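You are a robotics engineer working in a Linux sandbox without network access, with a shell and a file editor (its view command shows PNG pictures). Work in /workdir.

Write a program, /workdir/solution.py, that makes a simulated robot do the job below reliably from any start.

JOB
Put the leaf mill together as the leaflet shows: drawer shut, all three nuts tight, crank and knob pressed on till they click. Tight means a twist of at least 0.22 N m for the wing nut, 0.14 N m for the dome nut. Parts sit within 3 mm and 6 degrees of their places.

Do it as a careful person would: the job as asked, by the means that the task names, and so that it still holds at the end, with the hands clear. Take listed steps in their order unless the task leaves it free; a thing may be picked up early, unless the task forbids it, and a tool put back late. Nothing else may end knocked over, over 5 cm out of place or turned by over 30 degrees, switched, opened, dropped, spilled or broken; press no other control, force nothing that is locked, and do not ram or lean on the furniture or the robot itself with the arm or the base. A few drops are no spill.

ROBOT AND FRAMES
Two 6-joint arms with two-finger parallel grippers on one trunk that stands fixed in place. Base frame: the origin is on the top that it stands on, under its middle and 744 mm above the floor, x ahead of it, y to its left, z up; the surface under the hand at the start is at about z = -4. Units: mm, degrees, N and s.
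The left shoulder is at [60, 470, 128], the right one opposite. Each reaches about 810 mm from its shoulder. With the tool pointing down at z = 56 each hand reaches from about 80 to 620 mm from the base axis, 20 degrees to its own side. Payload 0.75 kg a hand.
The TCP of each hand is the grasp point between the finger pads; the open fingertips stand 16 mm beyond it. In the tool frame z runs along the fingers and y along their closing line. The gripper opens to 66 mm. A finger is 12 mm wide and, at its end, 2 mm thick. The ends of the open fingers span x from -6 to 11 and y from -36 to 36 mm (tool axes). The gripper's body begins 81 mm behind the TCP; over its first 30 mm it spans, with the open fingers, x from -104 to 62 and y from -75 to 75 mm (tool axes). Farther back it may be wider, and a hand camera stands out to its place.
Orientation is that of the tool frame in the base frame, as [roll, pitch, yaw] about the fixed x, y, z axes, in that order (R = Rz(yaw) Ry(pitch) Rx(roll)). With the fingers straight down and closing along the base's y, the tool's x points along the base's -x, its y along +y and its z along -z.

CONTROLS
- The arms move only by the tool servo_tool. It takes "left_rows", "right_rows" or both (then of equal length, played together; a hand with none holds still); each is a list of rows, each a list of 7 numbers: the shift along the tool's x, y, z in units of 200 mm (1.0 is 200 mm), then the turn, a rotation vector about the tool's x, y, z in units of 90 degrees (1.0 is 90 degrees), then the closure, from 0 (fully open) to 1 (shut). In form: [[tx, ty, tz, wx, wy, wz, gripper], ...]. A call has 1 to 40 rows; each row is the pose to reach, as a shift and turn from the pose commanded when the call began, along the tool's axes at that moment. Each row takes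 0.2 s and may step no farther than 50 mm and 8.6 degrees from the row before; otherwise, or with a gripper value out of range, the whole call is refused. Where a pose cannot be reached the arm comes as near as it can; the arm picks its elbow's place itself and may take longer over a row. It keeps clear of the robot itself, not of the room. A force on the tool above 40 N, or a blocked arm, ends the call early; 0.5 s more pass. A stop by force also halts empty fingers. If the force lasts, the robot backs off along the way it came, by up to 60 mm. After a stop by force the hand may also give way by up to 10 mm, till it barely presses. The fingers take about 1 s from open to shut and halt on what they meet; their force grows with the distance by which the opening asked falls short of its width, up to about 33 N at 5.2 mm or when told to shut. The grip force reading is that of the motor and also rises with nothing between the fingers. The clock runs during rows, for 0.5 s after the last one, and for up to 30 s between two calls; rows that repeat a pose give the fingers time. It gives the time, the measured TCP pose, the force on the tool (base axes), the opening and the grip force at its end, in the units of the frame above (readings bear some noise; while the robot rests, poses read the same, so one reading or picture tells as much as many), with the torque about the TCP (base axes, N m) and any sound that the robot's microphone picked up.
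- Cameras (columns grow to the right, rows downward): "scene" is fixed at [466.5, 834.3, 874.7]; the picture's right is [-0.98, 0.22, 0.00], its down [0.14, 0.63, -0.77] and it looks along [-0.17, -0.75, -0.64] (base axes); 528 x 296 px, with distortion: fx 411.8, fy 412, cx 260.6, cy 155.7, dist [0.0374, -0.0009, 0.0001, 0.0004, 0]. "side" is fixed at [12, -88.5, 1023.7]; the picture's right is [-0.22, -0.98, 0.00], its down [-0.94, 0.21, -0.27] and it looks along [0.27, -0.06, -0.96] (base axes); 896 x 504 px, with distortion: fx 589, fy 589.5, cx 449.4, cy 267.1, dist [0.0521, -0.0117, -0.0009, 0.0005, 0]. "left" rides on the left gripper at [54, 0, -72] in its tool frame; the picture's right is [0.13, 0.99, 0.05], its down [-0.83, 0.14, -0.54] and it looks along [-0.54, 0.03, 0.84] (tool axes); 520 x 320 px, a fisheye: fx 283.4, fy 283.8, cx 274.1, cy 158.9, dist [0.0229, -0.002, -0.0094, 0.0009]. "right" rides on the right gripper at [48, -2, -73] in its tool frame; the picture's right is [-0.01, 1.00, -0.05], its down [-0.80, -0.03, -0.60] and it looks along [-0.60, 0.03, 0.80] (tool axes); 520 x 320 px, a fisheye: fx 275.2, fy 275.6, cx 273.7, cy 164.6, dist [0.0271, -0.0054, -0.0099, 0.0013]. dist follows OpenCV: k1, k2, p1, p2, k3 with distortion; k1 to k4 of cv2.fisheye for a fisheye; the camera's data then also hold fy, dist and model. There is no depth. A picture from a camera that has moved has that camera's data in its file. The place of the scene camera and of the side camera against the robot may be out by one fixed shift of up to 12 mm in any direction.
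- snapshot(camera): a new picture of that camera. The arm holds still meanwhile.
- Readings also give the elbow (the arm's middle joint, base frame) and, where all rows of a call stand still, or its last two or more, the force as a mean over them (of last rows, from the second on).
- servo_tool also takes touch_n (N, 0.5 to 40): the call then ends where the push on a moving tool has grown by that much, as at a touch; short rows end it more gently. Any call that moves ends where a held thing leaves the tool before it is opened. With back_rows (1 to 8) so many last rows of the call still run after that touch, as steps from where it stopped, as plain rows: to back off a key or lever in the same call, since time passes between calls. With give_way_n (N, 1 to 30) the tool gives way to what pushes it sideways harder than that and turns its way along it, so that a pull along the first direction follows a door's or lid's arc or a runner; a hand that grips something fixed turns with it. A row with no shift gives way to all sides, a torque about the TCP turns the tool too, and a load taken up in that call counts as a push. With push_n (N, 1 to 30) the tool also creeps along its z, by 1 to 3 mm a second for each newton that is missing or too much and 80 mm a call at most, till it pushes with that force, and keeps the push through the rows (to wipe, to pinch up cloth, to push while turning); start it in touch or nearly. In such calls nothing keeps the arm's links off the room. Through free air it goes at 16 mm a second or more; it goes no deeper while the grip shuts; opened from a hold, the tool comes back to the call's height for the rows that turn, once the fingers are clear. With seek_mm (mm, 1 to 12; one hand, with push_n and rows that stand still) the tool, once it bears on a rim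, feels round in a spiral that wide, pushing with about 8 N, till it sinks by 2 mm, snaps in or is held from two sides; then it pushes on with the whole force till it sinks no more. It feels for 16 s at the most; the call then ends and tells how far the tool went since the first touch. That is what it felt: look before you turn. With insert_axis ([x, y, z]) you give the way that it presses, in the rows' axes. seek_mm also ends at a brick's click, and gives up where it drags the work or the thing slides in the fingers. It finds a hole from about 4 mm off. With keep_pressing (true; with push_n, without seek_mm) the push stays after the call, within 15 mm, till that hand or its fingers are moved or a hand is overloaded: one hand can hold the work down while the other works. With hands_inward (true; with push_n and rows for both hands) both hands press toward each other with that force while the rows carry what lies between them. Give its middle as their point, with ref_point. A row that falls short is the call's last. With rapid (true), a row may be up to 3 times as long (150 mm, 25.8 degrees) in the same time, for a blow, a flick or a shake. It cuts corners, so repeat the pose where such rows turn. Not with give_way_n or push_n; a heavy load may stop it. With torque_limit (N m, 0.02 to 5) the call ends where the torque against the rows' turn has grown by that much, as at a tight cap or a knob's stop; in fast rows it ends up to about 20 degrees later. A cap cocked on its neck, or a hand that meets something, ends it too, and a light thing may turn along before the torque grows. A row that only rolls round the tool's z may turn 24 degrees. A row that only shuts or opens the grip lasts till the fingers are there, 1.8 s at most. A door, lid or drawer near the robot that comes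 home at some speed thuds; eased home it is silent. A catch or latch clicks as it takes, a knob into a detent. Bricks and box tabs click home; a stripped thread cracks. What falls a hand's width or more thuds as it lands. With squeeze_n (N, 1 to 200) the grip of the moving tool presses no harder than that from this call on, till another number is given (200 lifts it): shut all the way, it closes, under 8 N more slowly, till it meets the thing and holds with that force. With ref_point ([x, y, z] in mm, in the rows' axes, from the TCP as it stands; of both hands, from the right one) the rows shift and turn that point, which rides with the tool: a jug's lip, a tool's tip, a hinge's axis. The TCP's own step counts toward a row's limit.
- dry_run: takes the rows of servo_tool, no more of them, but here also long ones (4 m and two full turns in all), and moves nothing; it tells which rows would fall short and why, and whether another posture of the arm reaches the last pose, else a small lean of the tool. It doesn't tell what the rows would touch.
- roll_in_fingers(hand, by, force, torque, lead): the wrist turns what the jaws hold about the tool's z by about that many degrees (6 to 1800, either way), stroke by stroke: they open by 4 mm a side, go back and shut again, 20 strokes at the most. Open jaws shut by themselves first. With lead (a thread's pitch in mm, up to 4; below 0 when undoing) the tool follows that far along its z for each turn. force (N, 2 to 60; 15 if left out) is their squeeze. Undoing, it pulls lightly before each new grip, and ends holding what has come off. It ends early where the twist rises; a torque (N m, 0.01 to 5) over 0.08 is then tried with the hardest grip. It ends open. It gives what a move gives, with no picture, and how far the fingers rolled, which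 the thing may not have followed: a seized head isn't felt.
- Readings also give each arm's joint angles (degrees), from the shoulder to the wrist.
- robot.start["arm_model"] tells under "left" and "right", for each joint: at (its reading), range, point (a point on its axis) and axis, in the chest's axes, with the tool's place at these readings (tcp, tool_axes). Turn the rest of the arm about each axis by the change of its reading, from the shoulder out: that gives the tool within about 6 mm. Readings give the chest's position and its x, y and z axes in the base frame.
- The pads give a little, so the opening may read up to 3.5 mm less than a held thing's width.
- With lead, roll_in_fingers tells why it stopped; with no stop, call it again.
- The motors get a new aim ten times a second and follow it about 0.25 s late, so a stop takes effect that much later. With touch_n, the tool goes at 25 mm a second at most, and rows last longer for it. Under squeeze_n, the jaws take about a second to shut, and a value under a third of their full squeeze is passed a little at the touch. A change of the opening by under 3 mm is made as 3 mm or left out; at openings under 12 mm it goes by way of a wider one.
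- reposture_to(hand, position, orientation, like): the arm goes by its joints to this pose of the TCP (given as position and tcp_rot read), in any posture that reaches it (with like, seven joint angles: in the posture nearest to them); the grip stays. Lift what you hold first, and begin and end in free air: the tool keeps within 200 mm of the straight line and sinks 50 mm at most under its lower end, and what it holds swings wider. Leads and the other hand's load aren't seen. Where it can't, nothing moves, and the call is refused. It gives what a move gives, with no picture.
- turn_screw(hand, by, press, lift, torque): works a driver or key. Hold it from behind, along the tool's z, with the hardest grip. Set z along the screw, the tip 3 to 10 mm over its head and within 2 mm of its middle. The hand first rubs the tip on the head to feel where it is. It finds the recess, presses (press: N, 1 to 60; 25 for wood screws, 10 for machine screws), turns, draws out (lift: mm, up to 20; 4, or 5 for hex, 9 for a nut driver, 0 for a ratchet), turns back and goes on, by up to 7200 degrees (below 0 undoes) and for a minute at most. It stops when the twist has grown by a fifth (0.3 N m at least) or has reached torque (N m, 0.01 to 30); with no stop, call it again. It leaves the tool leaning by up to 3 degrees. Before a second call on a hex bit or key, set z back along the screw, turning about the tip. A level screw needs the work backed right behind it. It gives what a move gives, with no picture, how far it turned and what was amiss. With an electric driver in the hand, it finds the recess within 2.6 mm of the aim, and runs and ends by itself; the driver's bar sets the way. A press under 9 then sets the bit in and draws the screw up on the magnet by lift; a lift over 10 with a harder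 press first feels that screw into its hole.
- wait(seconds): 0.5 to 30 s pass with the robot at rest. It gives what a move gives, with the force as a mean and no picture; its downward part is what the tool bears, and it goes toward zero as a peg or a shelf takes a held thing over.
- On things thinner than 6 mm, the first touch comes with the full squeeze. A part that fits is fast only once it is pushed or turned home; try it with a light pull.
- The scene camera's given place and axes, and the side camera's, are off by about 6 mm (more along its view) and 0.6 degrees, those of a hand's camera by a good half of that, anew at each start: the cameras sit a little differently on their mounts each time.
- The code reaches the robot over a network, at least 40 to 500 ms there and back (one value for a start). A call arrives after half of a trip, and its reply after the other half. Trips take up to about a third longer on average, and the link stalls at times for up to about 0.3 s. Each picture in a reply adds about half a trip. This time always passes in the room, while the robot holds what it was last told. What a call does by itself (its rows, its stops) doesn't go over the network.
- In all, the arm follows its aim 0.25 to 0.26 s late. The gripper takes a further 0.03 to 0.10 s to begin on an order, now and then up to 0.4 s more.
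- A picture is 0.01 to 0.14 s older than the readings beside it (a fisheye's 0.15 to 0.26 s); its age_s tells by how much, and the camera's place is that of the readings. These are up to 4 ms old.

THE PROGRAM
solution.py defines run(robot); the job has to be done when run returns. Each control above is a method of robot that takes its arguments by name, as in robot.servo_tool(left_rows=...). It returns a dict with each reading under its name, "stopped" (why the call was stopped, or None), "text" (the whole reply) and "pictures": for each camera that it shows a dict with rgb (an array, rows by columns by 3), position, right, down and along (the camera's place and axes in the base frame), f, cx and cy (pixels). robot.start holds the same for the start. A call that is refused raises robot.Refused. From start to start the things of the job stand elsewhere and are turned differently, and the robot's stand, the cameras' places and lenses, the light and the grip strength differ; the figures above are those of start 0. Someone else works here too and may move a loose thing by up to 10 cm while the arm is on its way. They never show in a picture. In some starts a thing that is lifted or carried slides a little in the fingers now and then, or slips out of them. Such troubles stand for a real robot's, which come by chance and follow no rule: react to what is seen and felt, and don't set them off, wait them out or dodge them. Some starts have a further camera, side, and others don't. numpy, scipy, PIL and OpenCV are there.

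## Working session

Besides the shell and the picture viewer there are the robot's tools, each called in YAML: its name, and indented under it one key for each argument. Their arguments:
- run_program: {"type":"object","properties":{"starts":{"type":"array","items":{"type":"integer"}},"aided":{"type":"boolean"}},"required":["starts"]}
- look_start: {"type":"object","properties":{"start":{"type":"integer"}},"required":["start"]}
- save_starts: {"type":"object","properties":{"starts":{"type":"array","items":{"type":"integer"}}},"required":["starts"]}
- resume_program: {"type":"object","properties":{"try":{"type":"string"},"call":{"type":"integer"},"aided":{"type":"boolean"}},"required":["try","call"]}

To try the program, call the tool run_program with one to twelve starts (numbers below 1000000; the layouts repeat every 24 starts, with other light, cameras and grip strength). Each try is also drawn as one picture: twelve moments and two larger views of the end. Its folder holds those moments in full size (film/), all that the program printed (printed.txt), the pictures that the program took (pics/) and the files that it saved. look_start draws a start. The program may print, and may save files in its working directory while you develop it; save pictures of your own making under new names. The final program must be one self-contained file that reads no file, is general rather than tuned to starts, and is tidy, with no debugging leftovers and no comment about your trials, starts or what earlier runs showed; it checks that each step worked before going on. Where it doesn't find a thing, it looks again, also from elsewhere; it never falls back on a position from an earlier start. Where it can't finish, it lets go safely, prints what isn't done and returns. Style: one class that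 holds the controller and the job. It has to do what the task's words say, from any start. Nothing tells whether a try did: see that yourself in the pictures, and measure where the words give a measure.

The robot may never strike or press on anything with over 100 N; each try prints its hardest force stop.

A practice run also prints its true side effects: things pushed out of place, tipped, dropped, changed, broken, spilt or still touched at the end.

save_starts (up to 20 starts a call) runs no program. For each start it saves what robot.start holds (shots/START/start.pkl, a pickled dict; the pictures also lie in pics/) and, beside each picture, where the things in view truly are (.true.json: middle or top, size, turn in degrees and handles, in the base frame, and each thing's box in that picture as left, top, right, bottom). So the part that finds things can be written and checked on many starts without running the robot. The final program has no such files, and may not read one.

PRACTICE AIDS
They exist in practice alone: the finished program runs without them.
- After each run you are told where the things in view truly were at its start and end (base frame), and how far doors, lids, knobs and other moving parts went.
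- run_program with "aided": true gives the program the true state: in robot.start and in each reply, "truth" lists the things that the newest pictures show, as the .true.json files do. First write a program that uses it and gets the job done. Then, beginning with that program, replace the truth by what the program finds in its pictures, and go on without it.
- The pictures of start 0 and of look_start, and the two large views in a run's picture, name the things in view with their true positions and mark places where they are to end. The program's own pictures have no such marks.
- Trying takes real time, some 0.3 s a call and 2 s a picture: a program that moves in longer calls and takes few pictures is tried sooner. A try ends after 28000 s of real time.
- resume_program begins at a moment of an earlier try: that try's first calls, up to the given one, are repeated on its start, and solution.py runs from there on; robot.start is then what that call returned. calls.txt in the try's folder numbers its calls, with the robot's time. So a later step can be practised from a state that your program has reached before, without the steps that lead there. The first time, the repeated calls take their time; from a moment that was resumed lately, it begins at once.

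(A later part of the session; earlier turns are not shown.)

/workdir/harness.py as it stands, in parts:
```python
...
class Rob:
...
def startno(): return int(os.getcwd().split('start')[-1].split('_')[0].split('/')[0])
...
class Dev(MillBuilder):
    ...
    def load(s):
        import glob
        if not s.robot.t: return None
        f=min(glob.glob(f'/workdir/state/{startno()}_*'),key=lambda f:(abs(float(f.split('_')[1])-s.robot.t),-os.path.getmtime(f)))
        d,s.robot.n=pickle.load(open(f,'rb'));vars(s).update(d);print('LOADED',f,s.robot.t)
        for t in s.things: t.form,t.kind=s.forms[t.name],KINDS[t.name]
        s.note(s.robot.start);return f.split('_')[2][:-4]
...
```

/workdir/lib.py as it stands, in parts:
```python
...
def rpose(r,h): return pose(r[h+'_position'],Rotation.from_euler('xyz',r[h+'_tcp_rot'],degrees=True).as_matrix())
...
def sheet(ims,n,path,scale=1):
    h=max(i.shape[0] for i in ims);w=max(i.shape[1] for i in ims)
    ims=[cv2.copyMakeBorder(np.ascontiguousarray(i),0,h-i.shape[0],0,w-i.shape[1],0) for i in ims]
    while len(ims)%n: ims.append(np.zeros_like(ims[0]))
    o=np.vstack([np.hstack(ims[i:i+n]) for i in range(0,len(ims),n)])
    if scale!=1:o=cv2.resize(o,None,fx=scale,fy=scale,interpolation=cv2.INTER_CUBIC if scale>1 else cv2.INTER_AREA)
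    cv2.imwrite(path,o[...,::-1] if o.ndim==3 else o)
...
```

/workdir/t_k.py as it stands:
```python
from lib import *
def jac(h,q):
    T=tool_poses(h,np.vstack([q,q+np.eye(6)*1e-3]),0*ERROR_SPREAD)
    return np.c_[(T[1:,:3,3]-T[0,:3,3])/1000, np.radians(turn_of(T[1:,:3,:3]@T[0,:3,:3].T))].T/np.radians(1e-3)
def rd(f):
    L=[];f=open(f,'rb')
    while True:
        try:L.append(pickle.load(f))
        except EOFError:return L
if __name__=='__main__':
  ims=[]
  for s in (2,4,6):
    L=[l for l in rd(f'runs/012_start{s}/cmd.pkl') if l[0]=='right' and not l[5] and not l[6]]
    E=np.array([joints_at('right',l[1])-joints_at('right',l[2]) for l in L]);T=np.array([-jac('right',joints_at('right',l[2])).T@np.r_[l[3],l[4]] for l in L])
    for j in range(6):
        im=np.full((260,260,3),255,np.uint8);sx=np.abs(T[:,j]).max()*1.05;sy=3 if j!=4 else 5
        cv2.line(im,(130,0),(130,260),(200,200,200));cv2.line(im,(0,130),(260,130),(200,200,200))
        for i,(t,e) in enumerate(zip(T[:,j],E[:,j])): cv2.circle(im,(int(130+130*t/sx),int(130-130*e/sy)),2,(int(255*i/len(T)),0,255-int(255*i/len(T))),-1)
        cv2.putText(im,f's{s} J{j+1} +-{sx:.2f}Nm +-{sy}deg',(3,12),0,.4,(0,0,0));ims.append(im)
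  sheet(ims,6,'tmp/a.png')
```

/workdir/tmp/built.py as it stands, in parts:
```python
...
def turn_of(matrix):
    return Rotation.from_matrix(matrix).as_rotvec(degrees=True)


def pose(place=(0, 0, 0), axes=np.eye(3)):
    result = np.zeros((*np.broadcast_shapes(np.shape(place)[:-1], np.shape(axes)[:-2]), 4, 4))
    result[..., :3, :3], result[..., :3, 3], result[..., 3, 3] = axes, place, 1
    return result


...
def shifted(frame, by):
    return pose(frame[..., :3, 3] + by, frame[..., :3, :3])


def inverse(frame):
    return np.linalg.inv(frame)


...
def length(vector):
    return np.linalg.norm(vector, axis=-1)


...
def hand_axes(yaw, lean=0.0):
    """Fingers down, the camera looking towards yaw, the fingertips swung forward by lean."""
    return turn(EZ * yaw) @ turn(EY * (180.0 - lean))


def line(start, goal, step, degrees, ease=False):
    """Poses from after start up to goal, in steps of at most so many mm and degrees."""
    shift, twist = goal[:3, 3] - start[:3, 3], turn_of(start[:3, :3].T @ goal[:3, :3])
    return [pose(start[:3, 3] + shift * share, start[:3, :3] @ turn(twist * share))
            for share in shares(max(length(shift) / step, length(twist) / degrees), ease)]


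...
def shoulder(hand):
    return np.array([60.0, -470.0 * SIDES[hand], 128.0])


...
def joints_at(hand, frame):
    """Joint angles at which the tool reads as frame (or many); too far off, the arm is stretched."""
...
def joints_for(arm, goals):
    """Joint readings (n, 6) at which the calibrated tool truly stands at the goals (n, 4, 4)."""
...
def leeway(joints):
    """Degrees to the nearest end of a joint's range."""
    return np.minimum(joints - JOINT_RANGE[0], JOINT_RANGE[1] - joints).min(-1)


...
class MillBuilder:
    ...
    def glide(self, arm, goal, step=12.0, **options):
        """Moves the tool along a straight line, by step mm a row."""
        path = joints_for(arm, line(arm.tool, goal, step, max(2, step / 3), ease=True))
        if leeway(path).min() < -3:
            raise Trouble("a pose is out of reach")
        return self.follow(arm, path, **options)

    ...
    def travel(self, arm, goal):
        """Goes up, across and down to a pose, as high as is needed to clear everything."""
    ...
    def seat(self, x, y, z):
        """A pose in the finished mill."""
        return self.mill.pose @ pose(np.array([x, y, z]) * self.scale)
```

View /workdir/tmp/a.png

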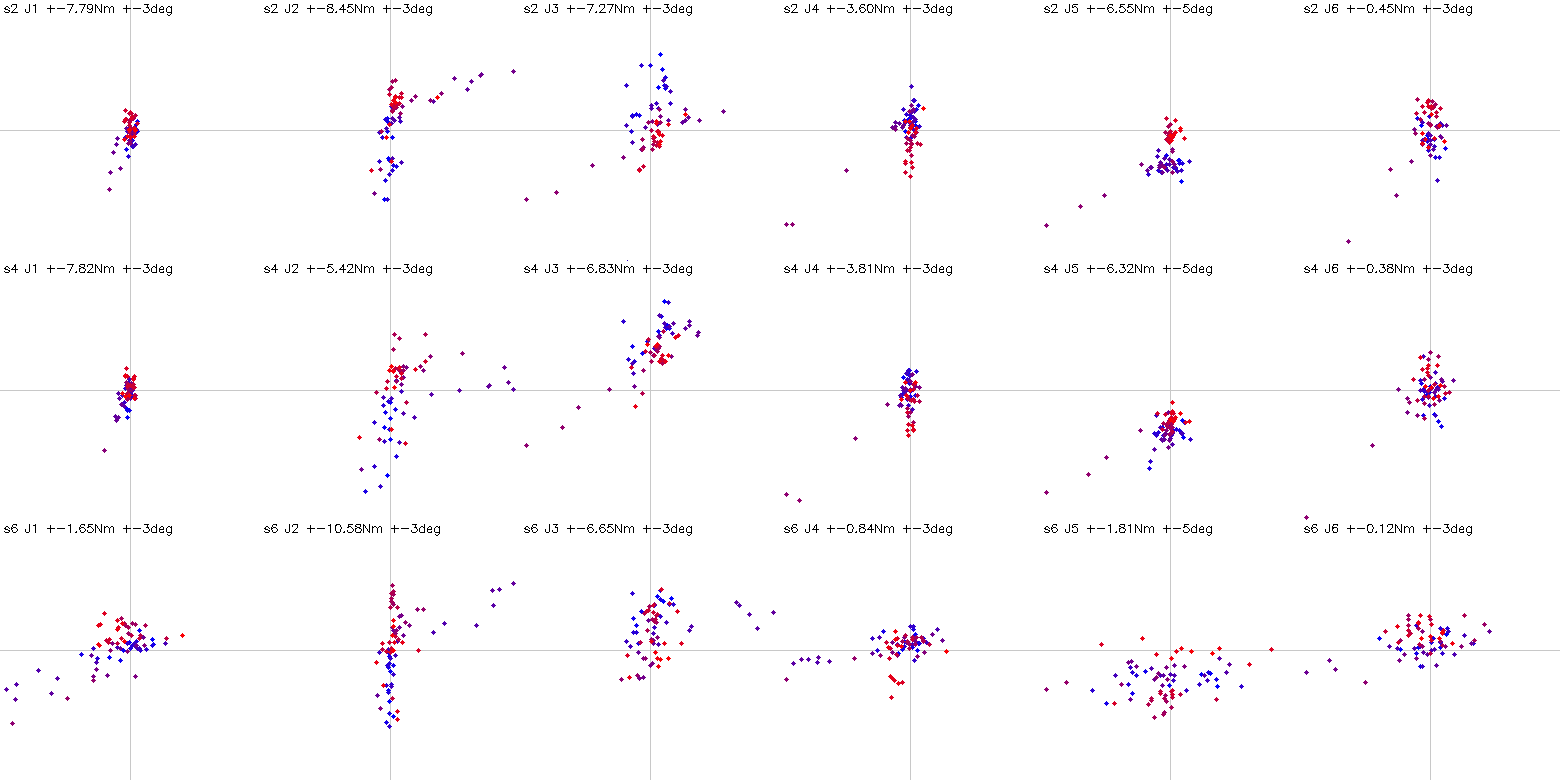

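```bash
cd /workdir && sed -n '100,103p' runs/012_start6/calls.txt | cut -c1-400; cp solution.py tmp/exp1.py; cat > solution.py <<'E'
import sys; sys.path.insert(0,'/workdir')
from harness import *
def run(robot):
    L={}
    def go(tag,rows,**o):
        rows=[list(np.r_[r,np.zeros(6-len(r))]/[200,200,200,90,90,90])+[0] for r in rows]
        r=robot.servo_tool(right_rows=rows,**o);L.setdefault(tag,[]).append((rpose(r,'right'),r['right_ft_force'],r['time_s'],r['stopped']))
    go('init',[[10*i,35*i,15*i] for i in range(1,9)])
    for i in range(20): go('A',[[0,0,-10],[0,0,-20],[0,0,-20],[0,0,-10],[0,0,-3],[0,0,0],[0,0,0]])
    for i in range(20): go('Bup',[[0,0,-10],[0,0,-20],[0,0,-20]]);go('B',[[0,0,10],[0,0,17],[0,0,20],[0,0,20]])
    for i in range(6): go('C',[[0,0,0]]*2)
    for i in range(20): go('Dup',[[0,0,-10],[0,0,-20],[0,0,-20]]);go('D',[[0,0,z] for z in [10,14,16,17,18,18.5,19,19.4,19.7,19.9,20,20]])
    for i in range(30): go('E',[[0,.5,0]]*2)
    for i in range(30): go('F',[[0,0,1.]]*2)
    for i in range(20): go('G',[[0,0,0.02]]*2)
    for i in range(15): go('Hup',[[0,0,-10],[0,0,-20],[0,0,-20]],touch_n=30);go('H',[[0,0,10],[0,0,17],[0,0,20],[0,0,20]],touch_n=30)
    pickle.dump(L,open('L.pkl','wb'))
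E
```

```text
100 219.4 s servo_tool
101 221.7 s servo_tool
102 224.2 s servo_tool
103 226.3 s servo_tool
```

run_program:
  starts: [6]
  aided: true

```text
start 6: the program ran to its end; ended at 291 s after 217 calls; force stops 0; side effects: none; picture: runs/013_start6/film.png
truly, at the start (base frame, mm): powder drawer middle [218.0, 38.0, 17.0], turned -134.0 degrees; foot bearing middle [271.0, -301.0, 7.0], turned -112.0 degrees; spindle middle [571.0, -329.0, 71.0], turned 43.0 degrees; cone burr middle [191.0, -238.0, 7.0], turned -101.0 degrees; ring burr middle [201.0, -398.0, 8.0], turned -66.0 degrees; spacer middle [292.0, 237.0, 8.0], turned -78.0 degrees; spacer middle [336.0, 258.0, 8.0], turned -96.0 degrees; clamp plate middle [453.0, -82.0, 12.0], turned -79.0 degrees; copper hopper middle [444.0, 153.0, 23.0], turned -71.0 degrees; bearing bar middle [387.0, -287.0, 3.0], turned -85.0 degrees; flanged bush middle [233.0, -146.0, 2.0], turned -63.0 degrees; nylon collar middle [267.0, -244.0, 1.0], turned -65.0 degrees; wing nut middle [180.0, 144.0, 5.0], turned -58.0 degrees; wing nut middle [330.0, 143.0, 5.0], turned -97.0 degrees; crank middle [476.0, -271.0, 10.0], turned -103.0 degrees; dome nut middle [283.0, -414.0, 5.0], turned -98.0 degrees
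truly, at the end (base frame, mm): powder drawer middle [218.0, 38.0, 17.0], turned -134.0 degrees; foot bearing middle [271.0, -301.0, 7.0], turned -112.0 degrees; spindle middle [571.0, -329.0, 71.0], turned 43.0 degrees; cone burr middle [191.0, -238.0, 7.0], turned -101.0 degrees; ring burr middle [201.0, -398.0, 8.0], turned -66.0 degrees; spacer middle [292.0, 237.0, 8.0], turned -78.0 degrees; spacer middle [336.0, 258.0, 8.0], turned -96.0 degrees; clamp plate middle [453.0, -82.0, 12.0], turned -79.0 degrees; copper hopper middle [444.0, 153.0, 23.0], turned -71.0 degrees; bearing bar middle [387.0, -287.0, 3.0], turned -85.0 degrees; flanged bush middle [233.0, -146.0, 2.0], turned -63.0 degrees; nylon collar middle [267.0, -244.0, 1.0], turned -65.0 degrees; wing nut middle [180.0, 144.0, 5.0], turned -58.0 degrees; wing nut middle [330.0, 143.0, 5.0], turned -97.0 degrees; crank middle [476.0, -271.0, 10.0], turned -103.0 degrees; dome nut middle [283.0, -414.0, 5.0], turned -98.0 degrees
```

```bash
cd /workdir && python3 - <<'E'
from lib import *
np.set_printoptions(precision=1)
L=pickle.load(open('runs/013_start6/L.pkl','rb'))
for k in 'ABCDEFGH':
    P=np.array([l[0] for l in L[k]]);print(k,P[0,:3,3])
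    for i in range(3): print('  ',' '.join('%.1f'%x for x in P[:,i,3]-P[0,i,3]))
E
```

```text
A [252.5 -63.4 149.1]
   0.0 0.9 0.8 0.6 -0.3 -0.4 -0.4 -0.4 -0.4 -0.4 -0.4 -0.4 -0.4 -0.4 -0.4 -0.4 -0.4 -0.4 -0.4 -0.4
   0.0 0.6 0.1 -0.1 -1.5 -1.5 -1.5 -1.5 -1.5 -1.5 -1.5 -1.6 -1.6 -1.6 -1.6 -1.6 -1.6 -1.6 -1.6 -1.6
   0.0 2.6 1.4 1.7 10.9 11.0 11.0 11.0 11.0 11.0 11.0 11.0 11.0 11.0 11.0 11.0 11.0 11.0 11.0 11.0
B [253.4 -63.1 149.2]
   0.0 0.9 0.7 1.6 1.0 1.4 2.0 1.4 1.2 1.2 1.2 1.3 1.3 1.5 1.3 1.4 1.8 2.2 2.0 1.6
   0.0 -0.2 -0.2 -0.3 -1.2 -0.7 0.5 0.1 -0.1 -0.7 -0.2 -0.5 -0.2 0.4 -0.2 0.0 -0.3 0.0 -0.3 -0.9
   0.0 -0.1 -0.3 0.9 -2.2 -1.2 -1.3 -1.8 -2.3 -2.7 -1.7 -3.1 -2.4 5.1 -2.0 -1.6 -1.0 -1.0 -1.6 -1.8
C [255.  -64.  147.4]
   0.0 0.0 0.0 0.0 0.0 0.0
   0.0 0.0 0.0 0.0 0.0 0.0
   0.0 0.0 0.0 0.0 0.0 0.0
D [255.1 -63.6 147.4]
   0.0 -0.3 -0.5 -0.2 -0.3 0.1 0.3 -0.1 0.2 0.3 0.1 0.2 0.0 0.3 0.2 0.1 0.0 0.2 0.2 0.2
   0.0 -0.5 -0.8 -0.3 -0.5 -1.3 -0.5 -1.4 -0.8 -0.9 -1.3 -0.7 -1.5 -0.5 -0.5 -0.6 -0.8 -0.3 -1.2 -0.7
   0.0 -0.9 -2.6 -0.3 -1.9 -1.7 -0.5 -2.8 -1.1 -1.1 -2.9 -1.4 -2.7 -1.1 -1.1 -2.0 -1.7 -1.6 -2.3 -1.9
E [255.3 -64.2 145.5]
   0.0 0.0 0.4 0.4 0.4 0.4 0.4 0.4 0.4 0.4 0.4 0.4 0.4 0.4 0.4 0.4 0.4 0.4 0.4 0.4 0.4 0.4 0.4 0.4 0.4 0.4 0.4 0.4 0.4 0.4
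   0.0 -0.1 -0.1 -0.1 -0.1 -0.1 -0.1 -0.1 -0.1 -0.1 -0.1 -0.1 -0.1 -0.1 -0.1 -0.1 -0.1 -0.1 -0.1 -0.1 -0.1 -0.1 -0.1 -0.1 -0.1 -0.1 -0.1 -0.1 -0.1 -0.1
   0.0 0.0 -1.2 -1.2 -1.2 -1.2 -1.2 -1.2 -1.2 -1.2 -1.2 -1.2 -1.2 -1.2 -1.2 -1.2 -1.2 -1.2 -1.2 -1.2 -1.2 -1.2 -1.2 -1.2 -1.2 -1.2 -1.2 -1.2 -1.2 -1.2
F [255.7 -64.3 144. ]
   0.0 0.2 0.6 0.5 0.6 1.1 1.1 0.9 1.0 0.9 1.1 0.9 1.0 0.5 0.3 0.3 0.3 0.5 0.3 0.7 0.6 0.2 0.4 0.3 0.2 0.2 0.3 0.3 0.7 0.6
   0.0 0.6 1.4 1.4 1.6 2.1 2.0 2.0 1.8 2.1 2.0 2.1 2.1 1.2 1.1 1.1 1.0 1.4 1.3 1.4 1.8 1.9 1.9 2.0 1.9 1.8 1.9 2.0 2.5 2.4
   0.0 0.1 -0.6 -1.7 -1.9 -2.8 -3.7 -4.4 -5.3 -7.3 -8.1 -9.1 -9.9 -11.8 -12.7 -12.7 -13.9 -14.1 -15.3 -16.8 -17.4 -18.4 -19.8 -21.5 -22.8 -23.2 -23.5 -25.4 -26.7 -27.1
G [256.3 -61.9 116.9]
   0.0 0.0 0.0 0.0 0.0 0.0 0.0 0.0 0.0 0.0 0.0 0.0 0.0 0.0 0.0 0.0 0.0 0.0 0.0 0.0
   0.0 0.0 0.0 0.0 0.0 0.0 0.0 0.0 0.0 0.0 0.0 0.0 0.0 0.0 0.0 0.0 0.0 0.0 0.0 0.0
   0.0 -0.1 -0.1 -0.1 -0.1 -0.1 -0.1 -0.1 -0.1 -0.1 -0.1 -0.1 -0.1 -0.1 -0.1 -0.1 -0.1 -0.1 -0.1 -0.1
H [256.3 -61.9 117. ]
   0.0 -0.5 -0.9 -1.1 -1.1 -1.1 -0.9 -1.2 -1.0 -1.1 -1.4 -1.0 -1.0 -1.7 -1.3
   0.0 -0.6 0.0 -0.5 -0.2 -0.5 0.1 -0.3 -0.1 -0.1 -0.3 0.2 0.5 0.6 1.6
   0.0 -1.6 -1.5 -1.9 -1.6 -1.4 -0.9 -1.6 -1.1 -1.2 -1.1 -0.5 -0.1 -1.2 0.1
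```

```bash
cd /workdir && python3 - <<'E'
from lib import *
L=pickle.load(open('runs/013_start6/L.pkl','rb'))
for k,sl in (('A',slice(0,8)),('Bup',slice(0,3)),('B',slice(11,15)),('E',slice(0,4)),('D',slice(0,20))):
    for l in L[k][sl]: print(k,l[0][:3,3],joints_at('right',l[0]),l[1:])
E
cat > solution.py <<'E'
import sys; sys.path.insert(0,'/workdir')
from harness import *
def run(robot):
    L={}
    def go(tag,rows,**o):
        rows=[list(np.r_[r,np.zeros(6-len(r))]/[200,200,200,90,90,90])+[0] for r in rows]
        r=robot.servo_tool(right_rows=rows,**o);L.setdefault(tag,[]).append((rpose(r,'right'),r['right_ft_force'],r['time_s'],r['stopped'],r['text']))
    go('init',[[10*i,35*i,15*i] for i in range(1,9)])
    for d in (.6,.7,.8,1.3,1.6,2.4):
        for i in range(15): go(f'y{d}',[[0,d,0]]*2)
        go('back',[[0,-15*d-6,0]]*2);go('back',[[0,6,0]]*2)
    for i in range(15): go('y.4z',[[0,.4,3*(-1)**i]]*2)
    for d in (.1,.3,.6,1.2):
        for i in range(15): go(f'w{d}',[[0,0,0,0,0,d]]*2)
    for i in range(15): go('w.1z',[[0,0,3*(-1)**i,0,0,.1]]*2)
    for i in range(15): go('y.4trip',[[0,0,-5],[0,0,-5],[0,.4,0],[0,.4,0],[0,.4,0]])
    for i in range(15): go('A',[[0,0,-10],[0,0,-20],[0,0,-20],[0,0,-10],[0,0,-3],[0,0,0],[0,0,0]])
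    pickle.dump(L,open('L.pkl','wb'))
E
```

```text
A [252.5 -63.4 149.1] [64.84 19.38 78.76 -0.39 82.68 64.69] ([-0.1, -1.9, -0.4], 4.2, None)
A [253.4 -62.8 151.7] [64.75 19.43 78.18 -0.35 83.11 64.69] ([-0.7, 0.4, 0.4], 6.2, None)
A [253.3 -63.3 150.5] [64.69 19.39 78.47 -0.25 82.91 64.62] ([0.7, 0.5, 1.5], 8.1, None)
A [253.1 -63.5 150.8] [64.72 19.39 78.41 -0.3  83.05 64.66] ([-1.2, 0.1, 1.9], 10.1, None)
A [252.2 -64.9 160. ] [64.76 19.37 76.68 -0.33 85.56 64.59] ([-1.6, -2.7, -2.2], 11.1, None)
A [252.1 -64.9 160.1] [64.75 19.46 76.54 -0.28 85.76 64.57] ([-0.8, -2.9, -2.0], 11.9, None)
A [252.1 -64.9 160.1] [64.75 19.46 76.54 -0.28 85.76 64.57] ([-2.3, -2.8, -1.5], 12.7, None)
A [252.1 -64.9 160.1] [64.75 19.46 76.54 -0.28 85.76 64.57] ([-1.4, -3.2, -1.2], 13.5, None)
Bup [252.1 -65.  160.1] [64.75 19.44 76.57 -0.28 85.75 64.57] ([-2.2, -2.1, -1.2], 23.8, None)
Bup [253.1 -65.2 160. ] [64.64 19.4  76.65 -0.33 85.57 64.47] ([-0.6, -2.4, -1.4], 26.3, None)
Bup [252.8 -65.1 160.1] [64.66 19.48 76.5  -0.28 85.77 64.48] ([-1.7, -1.6, -1.6], 28.9, None)
B [254.7 -63.6 146.1] [64.53 19.65 78.92 -0.3  82.28 64.48] ([0.1, 1.6, 1.2], 53.5, None)
B [254.7 -63.3 146.8] [64.55 19.68 78.74 -0.3  82.43 64.49] ([-0.3, 0.4, 1.3], 56.1, None)
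B [254.9 -62.7 154.3] [64.54 19.7  77.27 -0.25 84.02 64.47] ([0.7, 1.3, 1.1], 58.3, None)
B [254.7 -63.3 147.2] [64.55 19.67 78.68 -0.3  82.5  64.49] ([0.9, 0.8, 1.2], 60.7, None)
E [255.3 -64.2 145.5] [64.41 19.7  78.96 -0.26 82.33 64.35] ([-0.1, -1.1, 0.2], 164.1, None)
E [255.3 -64.3 145.5] [64.41 19.69 78.99 -0.26 82.32 64.34] ([-0.3, -1.4, -0.1], 165.1, None)
E [255.7 -64.3 144.3] [64.38 19.82 79.01 -0.3  82.24 64.32] ([-1.1, -2.6, -0.1], 166.1, None)
E [255.7 -64.3 144.3] [64.38 19.82 79.01 -0.3  82.24 64.32] ([-1.0, -2.6, -1.6], 167.0, None)
D [255.1 -63.6 147.4] [64.47 19.74 78.54 -0.25 82.71 64.4 ] ([0.6, 1.3, 1.6], 83.7, None)
D [254.8 -64.1 146.5] [64.47 19.65 78.85 -0.25 82.49 64.41] ([0.8, 1.1, 1.8], 87.9, None)
D [254.6 -64.4 144.8] [64.5  19.69 79.11 -0.3  82.27 64.44] ([0.2, -0.1, -0.2], 92.0, None)
D [254.9 -63.9 147.1] [64.47 19.68 78.69 -0.25 82.62 64.41] ([-0.1, -1.1, 0.1], 96.2, None)
D [254.8 -64.1 145.5] [64.49 19.74 78.9  -0.3  82.43 64.43] ([1.1, 2.1, 0.7], 100.4, None)
D [255.2 -64.9 145.7] [64.38 19.72 78.9  -0.25 82.59 64.32] ([0.0, -0.7, 0.0], 104.6, None)
D [255.4 -64.1 146.9] [64.41 19.69 78.71 -0.26 82.59 64.34] ([0.3, 1.1, 0.9], 108.8, None)
D [255.  -65.  144.6] [64.4  19.72 79.11 -0.25 82.38 64.33] ([-0.7, -0.7, -0.5], 112.9, None)
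D [255.3 -64.4 146.3] [64.42 19.71 78.8  -0.3  82.57 64.36] ([0.5, 1.1, 1.6], 117.1, None)
D [255.4 -64.5 146.3] [64.4  19.7  78.81 -0.3  82.57 64.34] ([0.5, 1.2, 1.0], 121.3, None)
D [255.2 -64.9 144.5] [64.4  19.66 79.22 -0.3  82.2  64.35] ([0.2, 0.8, 1.5], 125.5, None)
D [255.3 -64.3 146. ] [64.41 19.67 78.91 -0.26 82.4  64.34] ([0.3, -0.1, 0.9], 129.6, None)
D [255.1 -65.1 144.7] [64.38 19.71 79.11 -0.25 82.39 64.32] ([0.3, 0.2, 0.3], 133.8, None)
D [255.4 -64.1 146.3] [64.41 19.71 78.8  -0.26 82.48 64.34] ([-0.6, 0.1, 1.1], 138.0, None)
D [255.3 -64.1 146.3] [64.42 19.7  78.81 -0.26 82.48 64.25] ([-0.1, -0.8, 1.1], 142.2, None)
D [255.2 -64.2 145.4] [64.42 19.7  78.99 -0.26 82.3  64.26] ([-0.7, 0.8, 1.0], 146.4, None)
D [255.1 -64.4 145.7] [64.44 19.71 78.92 -0.3  82.45 64.28] ([1.2, 1.6, 1.2], 150.6, None)
D [255.3 -63.9 145.8] [64.43 19.75 78.83 -0.26 82.41 64.26] ([0.3, 0.5, 1.4], 154.7, None)
D [255.3 -64.8 145.1] [64.4  19.67 79.09 -0.3  82.32 64.34] ([0.1, 1.2, 0.8], 158.9, None)
D [255.3 -64.3 145.5] [64.41 19.69 78.99 -0.26 82.32 64.34] ([0.6, 1.9, 1.8], 163.1, None)
```

run_program:
  starts: [6]
  aided: true

```text
start 6: the program ran to its end; ended at 246 s after 223 calls; force stops 0; side effects: none; picture: runs/014_start6/film.png
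truly, at the start (base frame, mm): powder drawer middle [218.0, 38.0, 17.0], turned -134.0 degrees; foot bearing middle [271.0, -301.0, 7.0], turned -112.0 degrees; spindle middle [571.0, -329.0, 71.0], turned 43.0 degrees; cone burr middle [191.0, -238.0, 7.0], turned -101.0 degrees; ring burr middle [201.0, -398.0, 8.0], turned -66.0 degrees; spacer middle [292.0, 237.0, 8.0], turned -78.0 degrees; spacer middle [336.0, 258.0, 8.0], turned -96.0 degrees; clamp plate middle [453.0, -82.0, 12.0], turned -79.0 degrees; copper hopper middle [444.0, 153.0, 23.0], turned -71.0 degrees; bearing bar middle [387.0, -287.0, 3.0], turned -85.0 degrees; flanged bush middle [233.0, -146.0, 2.0], turned -63.0 degrees; nylon collar middle [267.0, -244.0, 1.0], turned -65.0 degrees; wing nut middle [180.0, 144.0, 5.0], turned -58.0 degrees; wing nut middle [330.0, 143.0, 5.0], turned -97.0 degrees; crank middle [476.0, -271.0, 10.0], turned -103.0 degrees; dome nut middle [283.0, -414.0, 5.0], turned -98.0 degrees
truly, at the end (base frame, mm): powder drawer middle [218.0, 38.0, 17.0], turned -134.0 degrees; foot bearing middle [271.0, -301.0, 7.0], turned -112.0 degrees; spindle middle [571.0, -329.0, 71.0], turned 43.0 degrees; cone burr middle [191.0, -238.0, 7.0], turned -101.0 degrees; ring burr middle [201.0, -398.0, 8.0], turned -66.0 degrees; spacer middle [292.0, 237.0, 8.0], turned -78.0 degrees; spacer middle [336.0, 258.0, 8.0], turned -96.0 degrees; clamp plate middle [453.0, -82.0, 12.0], turned -79.0 degrees; copper hopper middle [444.0, 153.0, 23.0], turned -71.0 degrees; bearing bar middle [387.0, -287.0, 3.0], turned -85.0 degrees; flanged bush middle [233.0, -146.0, 2.0], turned -63.0 degrees; nylon collar middle [267.0, -244.0, 1.0], turned -65.0 degrees; wing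 nut middle [180.0, 144.0, 5.0], turned -58.0 degrees; wing nut middle [330.0, 143.0, 5.0], turned -97.0 degrees; crank middle [476.0, -271.0, 10.0], turned -103.0 degrees; dome nut middle [283.0, -414.0, 5.0], turned -98.0 degrees
```

```bash
cd /workdir && python3 - <<'E'
from lib import *
L=pickle.load(open('runs/014_start6/L.pkl','rb'))
for k in L:
    if k in('init','back'):continue
    P=np.array([l[0] for l in L[k]]);D=inverse(P[0])@P
    print(k,' '.join('%.1f'%x for x in (D[:,1,3] if k[0]=='y' else turn_of(D[:,:3,:3])[:,2] if k[0]=='w' else D[:,2,3])))
print(L['A'][-1][4]);print(L['y0.6'][-1][4][-200:])
E
```

```text
y0.6 0.0 0.0 0.0 0.0 0.0 0.0 0.0 0.0 0.1 0.7 0.7 0.7 0.7 0.7 0.7
y0.7 0.0 0.1 1.0 1.5 2.2 3.2 3.6 4.5 5.2 5.2 6.4 7.3 7.3 7.3 7.3
y0.8 0.0 0.6 1.5 2.5 3.4 4.3 5.3 6.3 6.6 7.1 8.2 9.5 9.5 9.5 9.5
y1.3 0.0 1.3 2.1 4.3 5.0 6.0 7.3 8.1 9.7 10.8 10.8 10.8 10.8 10.8 10.8
y1.6 0.0 1.4 3.6 5.8 6.6 7.2 10.4 11.5 12.5 13.5 15.6 17.4 17.4 17.4 17.4
y2.4 0.0 1.8 3.1 5.4 8.4 10.5 14.6 17.2 19.7 22.0 22.1 22.1 22.1 22.1 22.1
y.4z 0.0 0.2 0.4 1.3 1.4 2.4 2.6 2.6 3.4 3.4 3.4 3.0 4.2 4.1 4.1
w0.1 0.0 0.0 0.3 0.3 0.3 0.4 0.4 0.6 0.6 0.6 0.6 0.6 1.3 1.4 1.4
w0.3 -0.0 0.5 0.7 0.7 1.7 1.7 1.8 2.2 2.3 3.1 3.1 3.3 3.5 4.2 4.2
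w0.6 -0.0 0.3 1.0 2.1 2.3 3.2 3.3 4.2 4.7 5.1 6.1 6.4 7.1 7.8 8.2
w1.2 0.0 1.1 2.5 3.8 4.9 6.0 7.2 8.7 9.4 11.0 11.9 13.0 14.6 15.6 17.3
w.1z -0.0 0.0 0.0 0.0 0.1 0.2 0.2 0.2 0.2 0.2 0.7 0.9 0.9 0.9 1.0
y.4trip -0.0 -0.7 0.7 0.7 -0.1 -0.0 0.6 0.5 1.4 1.4 2.2 3.3 3.5 4.0 3.8
A 0.0 -0.5 0.9 1.9 1.7 2.7 3.7 1.4 2.1 3.2 4.1 3.9 1.2 2.2 1.7
time_s: 245.7
left_position: [285.4, 37.7, 259.7]
left_tcp_rot: [179.0, -0.6, 179.6]
left_ft_force: [-1.3, 2.7, -3.2]
left_wrist_torque: [-0.05, -0.03, 0.01]
left_opening: 66.1
left_gripper_force: 0.0
left_joint angles: [62.4, 33.1, 0.0, 34.9, 0.1, 113.2, 62.0]
left_elbow: [158.9, 281.1, 347.0]
right_position: [258.3, -87.7, 145.8]
right_tcp_rot: [-179.4, 0.3, 145.7]
right_ft_force: [0.7, 0.5, 0.7]
right_wrist_torque: [-0.08, 0.01, 0.0]
right_opening: 66.1
right_gripper_force: 0.0
right_joint angles: [62.7, 15.6, 0.0, 85.0, -0.2, 80.0, 97.0]
right_elbow: [123.1, -346.9, 401.1]
right joints allow a turn about the tool's z of: [70.0, -270.0]
chest position: [0.0, 0.0, 128.1]
chest axes: [[1.0, 0.0, 0.0], [0.0, 1.0, 0.0], [0.0, 0.0, 1.0]]
4.7]
right_elbow: [126.0, -329.0, 390.9]
right joints allow a turn about the tool's z of: [110.0, 0.0]
chest position: [0.0, 0.0, 128.1]
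chest axes: [[1.0, 0.0, 0.0], [0.0, 1.0, 0.0], [0.0, 0.0, 1.0]]
```

```bash
cd /workdir && cat > solution.py <<'E'
import sys; sys.path.insert(0,'/workdir')
from harness import *
def run(robot):
    L={}
    def go(tag,rows,**o):
        rows=[list(np.r_[r,np.zeros(6-len(r))]/[200,200,200,90,90,90])+[0] for r in rows]
        r=robot.servo_tool(right_rows=rows,**o);L.setdefault(tag,[]).append((rpose(r,'right'),r['right_ft_force'],r['time_s'],r['stopped'],r['text']))
    go('init',[[7*i,20*i,13*i] for i in range(1,9)])
    for d in (.05,.1,.2,.3,.45,.7,.95):
        go('back',[[0,-10,0]]*2);go('back',[[0,6,0]]*2)
        for i in range(16): go(f'y{d}',[[0,d,0]]*2)
    for d in (.02,.05,.09):
        go('back',[[0,0,0,0,0,2]]*2)
        for i in range(16): go(f'w{d}',[[0,0,0,0,0,d]]*2)
    for i in range(16): go('y20x.05',[[0,-.05*k,0] for k in range(1,21)])
    for i in range(20): go('A',[[0,0,-10],[0,0,-20],[0,0,-20],[0,0,-10],[0,0,-3],[0,0,0],[0,0,0]])
    for i in range(20): go('up',[[0,0,-10],[0,0,-20],[0,0,-20]]);go('B',[[0,0,10],[0,0,17],[0,0,20],[0,0,20]])
    for i in range(20): go('up',[[0,0,-10],[0,0,-20],[0,0,-20]]);go('D',[[0,0,z] for z in [10,14,16,17,18,18.5,19,19.4,19.7,19.9,19.98,20,20]])
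    for i in range(20): go('up',[[0,0,-10],[0,0,-20],[0,0,-20]]);go('H',[[0,0,10],[0,0,17],[0,0,20],[0,0,20]],touch_n=30)
    for i in range(20): go('up',[[0,0,-10],[0,0,-20],[0,0,-20]]);go('I',[[0,0,10],[0,0,17],[0,0,20],[0,0,20]],give_way_n=30)
    pickle.dump(L,open('L.pkl','wb'))
E
```

```text
(no output)
```

run_program:
  starts: [6]
  aided: true

```text
start 6: the program ran to its end; ended at 539 s after 374 calls; force stops 0; side effects: none; picture: runs/015_start6/film.png
truly, at the start (base frame, mm): powder drawer middle [218.0, 38.0, 17.0], turned -134.0 degrees; foot bearing middle [271.0, -301.0, 7.0], turned -112.0 degrees; spindle middle [571.0, -329.0, 71.0], turned 43.0 degrees; cone burr middle [191.0, -238.0, 7.0], turned -101.0 degrees; ring burr middle [201.0, -398.0, 8.0], turned -66.0 degrees; spacer middle [292.0, 237.0, 8.0], turned -78.0 degrees; spacer middle [336.0, 258.0, 8.0], turned -96.0 degrees; clamp plate middle [453.0, -82.0, 12.0], turned -79.0 degrees; copper hopper middle [444.0, 153.0, 23.0], turned -71.0 degrees; bearing bar middle [387.0, -287.0, 3.0], turned -85.0 degrees; flanged bush middle [233.0, -146.0, 2.0], turned -63.0 degrees; nylon collar middle [267.0, -244.0, 1.0], turned -65.0 degrees; wing nut middle [180.0, 144.0, 5.0], turned -58.0 degrees; wing nut middle [330.0, 143.0, 5.0], turned -97.0 degrees; crank middle [476.0, -271.0, 10.0], turned -103.0 degrees; dome nut middle [283.0, -414.0, 5.0], turned -98.0 degrees
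truly, at the end (base frame, mm): powder drawer middle [218.0, 38.0, 17.0], turned -134.0 degrees; foot bearing middle [271.0, -301.0, 7.0], turned -112.0 degrees; spindle middle [571.0, -329.0, 71.0], turned 43.0 degrees; cone burr middle [191.0, -238.0, 7.0], turned -101.0 degrees; ring burr middle [201.0, -398.0, 8.0], turned -66.0 degrees; spacer middle [292.0, 237.0, 8.0], turned -78.0 degrees; spacer middle [336.0, 258.0, 8.0], turned -96.0 degrees; clamp plate middle [453.0, -82.0, 12.0], turned -79.0 degrees; copper hopper middle [444.0, 153.0, 23.0], turned -71.0 degrees; bearing bar middle [387.0, -287.0, 3.0], turned -85.0 degrees; flanged bush middle [233.0, -146.0, 2.0], turned -63.0 degrees; nylon collar middle [267.0, -244.0, 1.0], turned -65.0 degrees; wing nut middle [180.0, 144.0, 5.0], turned -58.0 degrees; wing nut middle [330.0, 143.0, 5.0], turned -97.0 degrees; crank middle [476.0, -271.0, 10.0], turned -103.0 degrees; dome nut middle [283.0, -414.0, 5.0], turned -98.0 degrees
```

```bash
cd /workdir && python3 - <<'E'
from lib import *
L=pickle.load(open('runs/015_start6/L.pkl','rb'))
for k in L:
    if k in('init','back','up'):continue
    P=np.array([l[0] for l in L[k]]);D=inverse(P[0])@P;X=np.c_[D[:,:3,3],turn_of(D[:,:3,:3])]
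    print(k,sum('measured' in l[4] for l in L[k]),'diffsd',np.diff(X,axis=0).std(0)/2**.5,'|',' '.join('%.1f'%x for x in X[:,1 if k[0]=='y' else 5 if k[0]=='w' else 2]))
E
```

```text
y0.05 0 diffsd [0.12 0.18 0.18 0.04 0.02 0.02] | -0.0 -0.0 -0.0 -0.0 0.7 0.7 0.7 0.7 0.7 0.7 0.7 0.8 0.8 0.7 0.7 1.5
y0.1 0 diffsd [0.15 0.16 0.18 0.04 0.04 0.  ] | 0.0 0.1 0.1 0.1 0.5 0.5 0.5 0.5 1.4 1.4 1.4 1.4 1.4 1.4 1.4 1.4
y0.2 0 diffsd [0.18 0.2  0.18 0.04 0.02 0.  ] | 0.0 0.4 0.4 0.4 0.4 1.3 1.9 1.9 1.9 1.9 1.9 2.3 2.3 2.3 2.8 2.9
y0.3 0 diffsd [0.27 0.26 0.2  0.02 0.02 0.  ] | 0.0 0.0 0.7 0.8 0.8 1.6 1.6 1.6 2.3 2.3 3.0 3.0 3.9 3.9 3.9 4.7
y0.45 0 diffsd [0.26 0.34 0.26 0.05 0.04 0.02] | -0.0 -0.0 -0.0 -0.0 1.1 1.5 2.6 2.9 2.9 4.3 5.1 5.1 5.1 5.1 5.7 5.7
y0.7 0 diffsd [0.36 0.43 0.36 0.05 0.02 0.04] | 0.0 1.2 2.4 2.4 2.6 4.4 5.5 5.5 6.9 7.6 8.3 8.3 9.8 10.5 12.0 12.0
y0.95 0 diffsd [0.32 0.47 0.33 0.05 0.05 0.  ] | 0.0 0.2 1.3 1.3 2.6 3.2 4.6 5.2 6.8 6.5 8.2 8.3 10.0 10.7 10.7 12.0
w0.02 0 diffsd [0.04 0.04 0.21 0.   0.04 0.03] | 0.0 0.0 0.0 0.0 0.0 0.0 0.0 0.0 0.0 0.0 0.0 0.0 0.2 0.2 0.2 0.2
w0.05 0 diffsd [0.12 0.07 0.04 0.   0.02 0.12] | 0.0 0.2 0.2 0.2 0.7 0.7 0.7 0.7 0.7 0.7 0.7 0.7 0.7 0.7 0.7 1.2
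w0.09 0 diffsd [0.08 0.04 0.02 0.   0.04 0.1 ] | 0.0 0.0 0.2 0.2 0.2 0.4 0.6 0.6 0.6 0.9 0.9 0.9 0.9 1.1 1.6 1.6
y20x.05 0 diffsd [0.34 0.42 0.53 0.08 0.04 0.  ] | 0.0 -0.1 -0.1 -1.2 -3.0 -3.2 -3.2 -4.9 -5.8 -7.4 -8.4 -9.3 -10.6 -12.0 -12.8 -13.2
A 0 diffsd [0.25 0.37 0.66 0.07 0.04 0.  ] | 0.0 0.2 -0.2 -0.6 -0.8 0.4 0.6 -0.7 -0.6 0.6 -1.1 -0.3 -1.3 -0.7 -2.9 -2.9 -2.3 -1.5 -2.2 -1.6
B 0 diffsd [0.23 0.47 0.77 0.08 0.05 0.  ] | 0.0 0.4 2.3 0.2 1.6 0.8 1.2 1.0 0.4 0.2 2.2 1.6 1.3 -0.2 -0.5 0.7 -0.3 0.6 0.4 -0.6
D 0 diffsd [0.24 0.22 0.56 0.06 0.03 0.  ] | 0.0 -0.7 -0.7 0.4 -0.2 -0.9 -0.2 -1.1 -0.2 -0.6 -1.1 -1.7 -0.7 -1.7 -0.1 -0.7 -1.1 -0.3 -0.6 -1.5
H 0 diffsd [0.3  0.5  0.71 0.1  0.05 0.  ] | 0.0 0.9 1.5 0.4 0.5 1.1 0.5 -1.9 -0.2 -0.6 -0.4 0.4 -0.1 -1.0 -0.4 0.9 0.6 0.2 0.3 -1.4
I 0 diffsd [0.3  0.32 0.52 0.05 0.03 0.  ] | 0.0 -1.4 -0.3 0.5 0.6 1.3 1.0 2.4 2.5 2.5 3.2 4.7 4.9 6.1 5.8 5.9 5.6 5.8 5.5 4.8
```

```bash
cd /workdir && cat > t_k2.py <<'E'
from t_k import *
ims=[]
for s in (0,1,3,6):
    L=rd(f'runs/012_start{s}/cmd.pkl');L=[l for l in L if l[0]=='right'];n=[i for i,l in enumerate(L) if l[5] and i>3];L=L[:n[0]] if n else L
    L=[l for l in L if not l[5] and not l[6] and abs(l[3][2])<3.5]
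    Q=np.array([joints_at('right',l[2]) for l in L]);E=np.array([joints_at('right',l[1]) for l in L])-Q
    r=np.array([length((l[2][:3,3]-l[2][:3,2]*150-shoulder('right'))[:2]) for l in L]);el=306*np.sin(np.radians(Q[:,1]+11.2))
    for j in range(6):
        im=np.full((240,260,3),255,np.uint8);X=[r,r,r-el,r,r,r][j]
        for e in(-1,0,1):cv2.line(im,(0,120-60*e),(260,120-60*e),(200,200,200))
        W=np.r_[0,np.diff(Q[:,j])]
        for t,e,w in zip(X,E[:,j],W): cv2.circle(im,(int(t/2.4),int(120-60*e)),2,(255,0,0) if w>.3 else (0,0,255) if w<-.3 else (0,200,0),-1)
        cv2.putText(im,f's{s} J{j+1}',(3,12),0,.4,(0,0,0));ims.append(im)
sheet(ims,6,'tmp/a.png')
E
python3 t_k2.py
```

```text
(no output)
```

View /workdir/tmp/a.png

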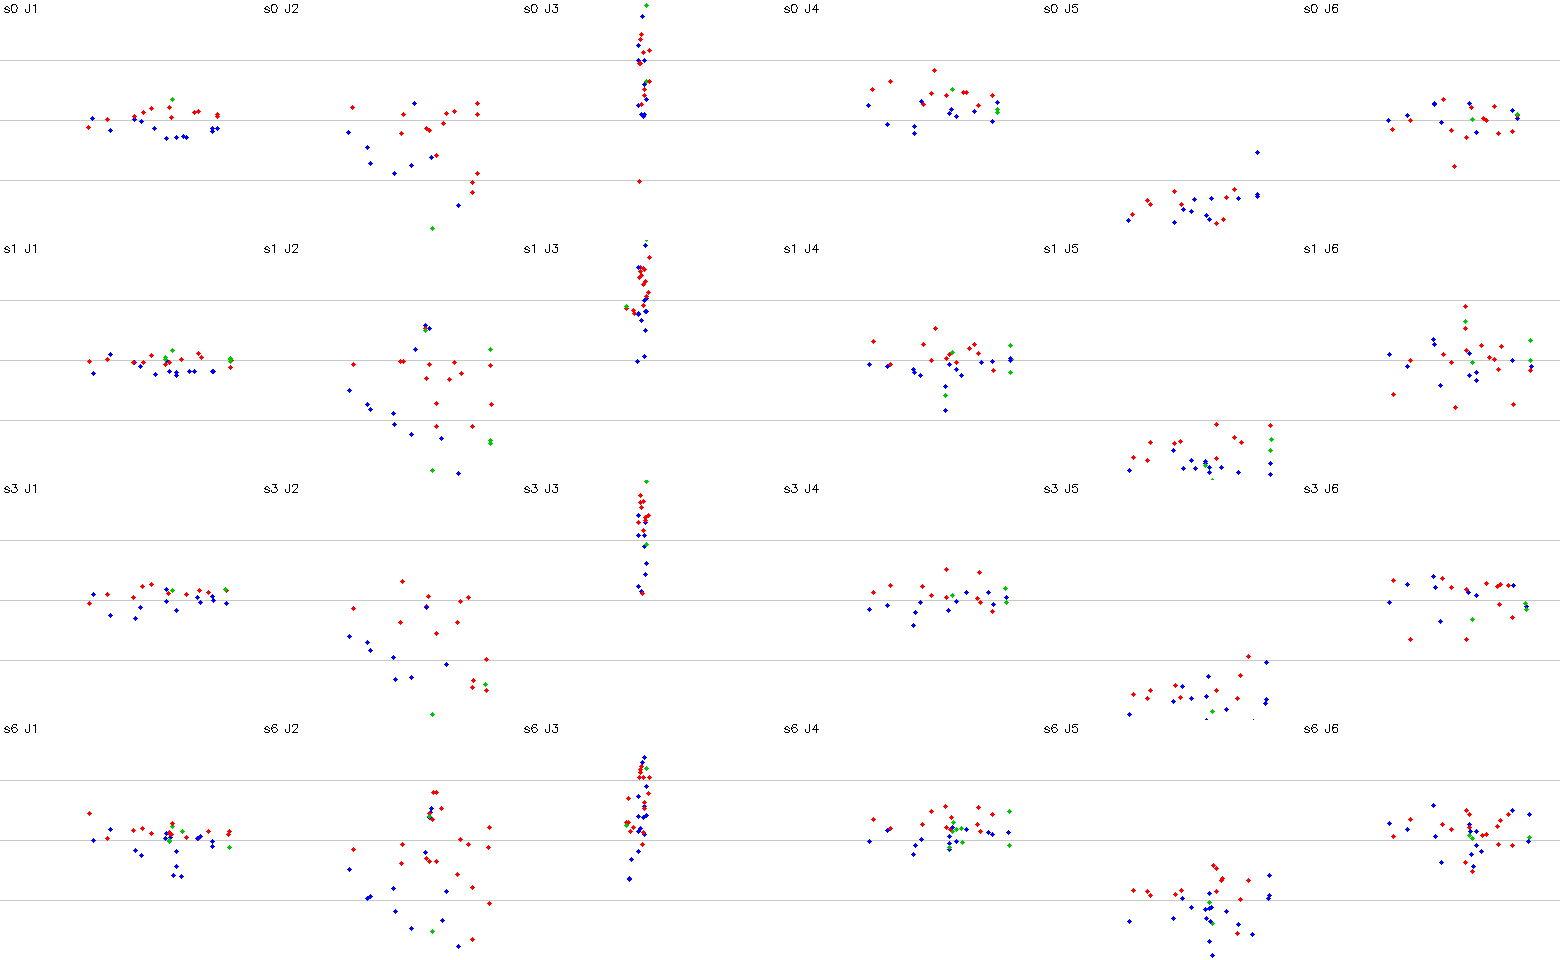

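```bash
cd /workdir && grep -h 'SAVED found' runs/012_*/log.txt; cat > solution.py <<'E'
import sys; sys.path.insert(0,'/workdir')
from harness import *
class D2(Dev):
    def follow(s,arm,path,rest=1,learn=True,**o):
        q0=arm.joints;r=super().follow(arm,path,rest,learn,**o)
        with open('fol.pkl','ab') as f: pickle.dump((s.tag,q0,np.array(path),arm.aim,arm.joints,arm.force,arm.torque,r['cut']),f)
        return r
def run(robot):
    sys.stdout=open('log.txt','w',buffering=1)
    m=D2(Rob(robot));tag=m.load();a=m.right;R=np.random.default_rng(startno());a.closure=1
    try:
        for i in range(24):
            while True:
                T=pose(R.uniform([130,-480,170],[500,-30,240]),hand_axes(R.uniform(-60,140),R.choice([0,0,30])))
                if leeway(joints_for(a,[T,shifted(T,EZ*30)])).min()>3:break
            m.tag='travel';m.travel(a,shifted(T,EZ*25))
            m.tag='down';m.glide(a,shifted(T,EZ*8),6)
            m.tag='down2';m.glide(a,T,3)
            m.tag='side';T=shifted(T,R.normal(size=3)*2);m.glide(a,T,3)
            m.tag='fix';m.glide(a,T,3)
        for y,yaw,lean in((-50,50,0),(50,90,25),(-50,0,-10)):
            ax=hand_axes(yaw,lean);T=pose(m.seat(-25,y,DECK)[:3,3]-ax@PAD,ax)
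            m.tag='travel';m.travel(a,shifted(T,EZ*25));m.tag='down';m.glide(a,shifted(T,EZ*8),6)
            for d in([0,0,-3],[0,0,-8],[0,0,-14],[0,0,-20],[-6,6,-20],[6,-6,-20],[5,5,-20],[-5,-5,-20],[0,0,-12],[0,0,-5]):
                m.tag='press';m.follow(a,joints_for(a,[shifted(T,d)]),rest=4,learn=False)
            m.tag='up';m.glide(a,shifted(T,EZ*40),6)
    except Exception: traceback.print_exc(file=sys.stdout)
E
```

```text
SAVED found call 81 200.8
SAVED found call 81 193.9
SAVED found call 81 201.2
SAVED found call 81 183.7
SAVED found call 81 203.4
SAVED found call 81 186.9
```

resume_program:
  try: "012_start6"
  call: 81
  aided: true

```text
start 6: the program ran to its end; ended at 522 s after 167 calls; force stops 8, the hardest at 49 N; side effects: none; picture: runs/016_start6/film.png
truly, at the start (base frame, mm): powder drawer middle [218.0, 38.0, 17.0], turned -134.0 degrees; foot bearing middle [271.0, -301.0, 7.0], turned -112.0 degrees; spindle middle [571.0, -329.0, 71.0], turned 43.0 degrees; cone burr middle [191.0, -238.0, 7.0], turned -101.0 degrees; ring burr middle [201.0, -398.0, 8.0], turned -66.0 degrees; spacer middle [292.0, 237.0, 8.0], turned -78.0 degrees; spacer middle [336.0, 258.0, 8.0], turned -96.0 degrees; clamp plate middle [453.0, -82.0, 12.0], turned -79.0 degrees; copper hopper middle [444.0, 153.0, 23.0], turned -71.0 degrees; bearing bar middle [387.0, -287.0, 3.0], turned -85.0 degrees; flanged bush middle [233.0, -146.0, 2.0], turned -63.0 degrees; nylon collar middle [267.0, -244.0, 1.0], turned -65.0 degrees; wing nut middle [180.0, 144.0, 5.0], turned -58.0 degrees; wing nut middle [330.0, 143.0, 5.0], turned -97.0 degrees; crank middle [476.0, -271.0, 10.0], turned -103.0 degrees; dome nut middle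 [283.0, -414.0, 5.0], turned -98.0 degrees
truly, at the end (base frame, mm): powder drawer middle [218.0, 38.0, 17.0], turned -134.0 degrees; foot bearing middle [271.0, -301.0, 7.0], turned -112.0 degrees; spindle middle [571.0, -329.0, 71.0], turned 43.0 degrees; cone burr middle [191.0, -238.0, 7.0], turned -101.0 degrees; ring burr middle [201.0, -398.0, 8.0], turned -66.0 degrees; spacer middle [292.0, 237.0, 8.0], turned -78.0 degrees; spacer middle [336.0, 258.0, 8.0], turned -96.0 degrees; clamp plate middle [453.0, -82.0, 12.0], turned -79.0 degrees; copper hopper middle [444.0, 153.0, 23.0], turned -71.0 degrees; bearing bar middle [387.0, -287.0, 3.0], turned -85.0 degrees; flanged bush middle [233.0, -146.0, 2.0], turned -63.0 degrees; nylon collar middle [267.0, -244.0, 1.0], turned -65.0 degrees; wing nut middle [180.0, 144.0, 5.0], turned -58.0 degrees; wing nut middle [330.0, 143.0, 5.0], turned -97.0 degrees; crank middle [476.0, -271.0, 10.0], turned -103.0 degrees; dome nut middle [283.0, -414.0, 5.0], turned -98.0 degrees
```

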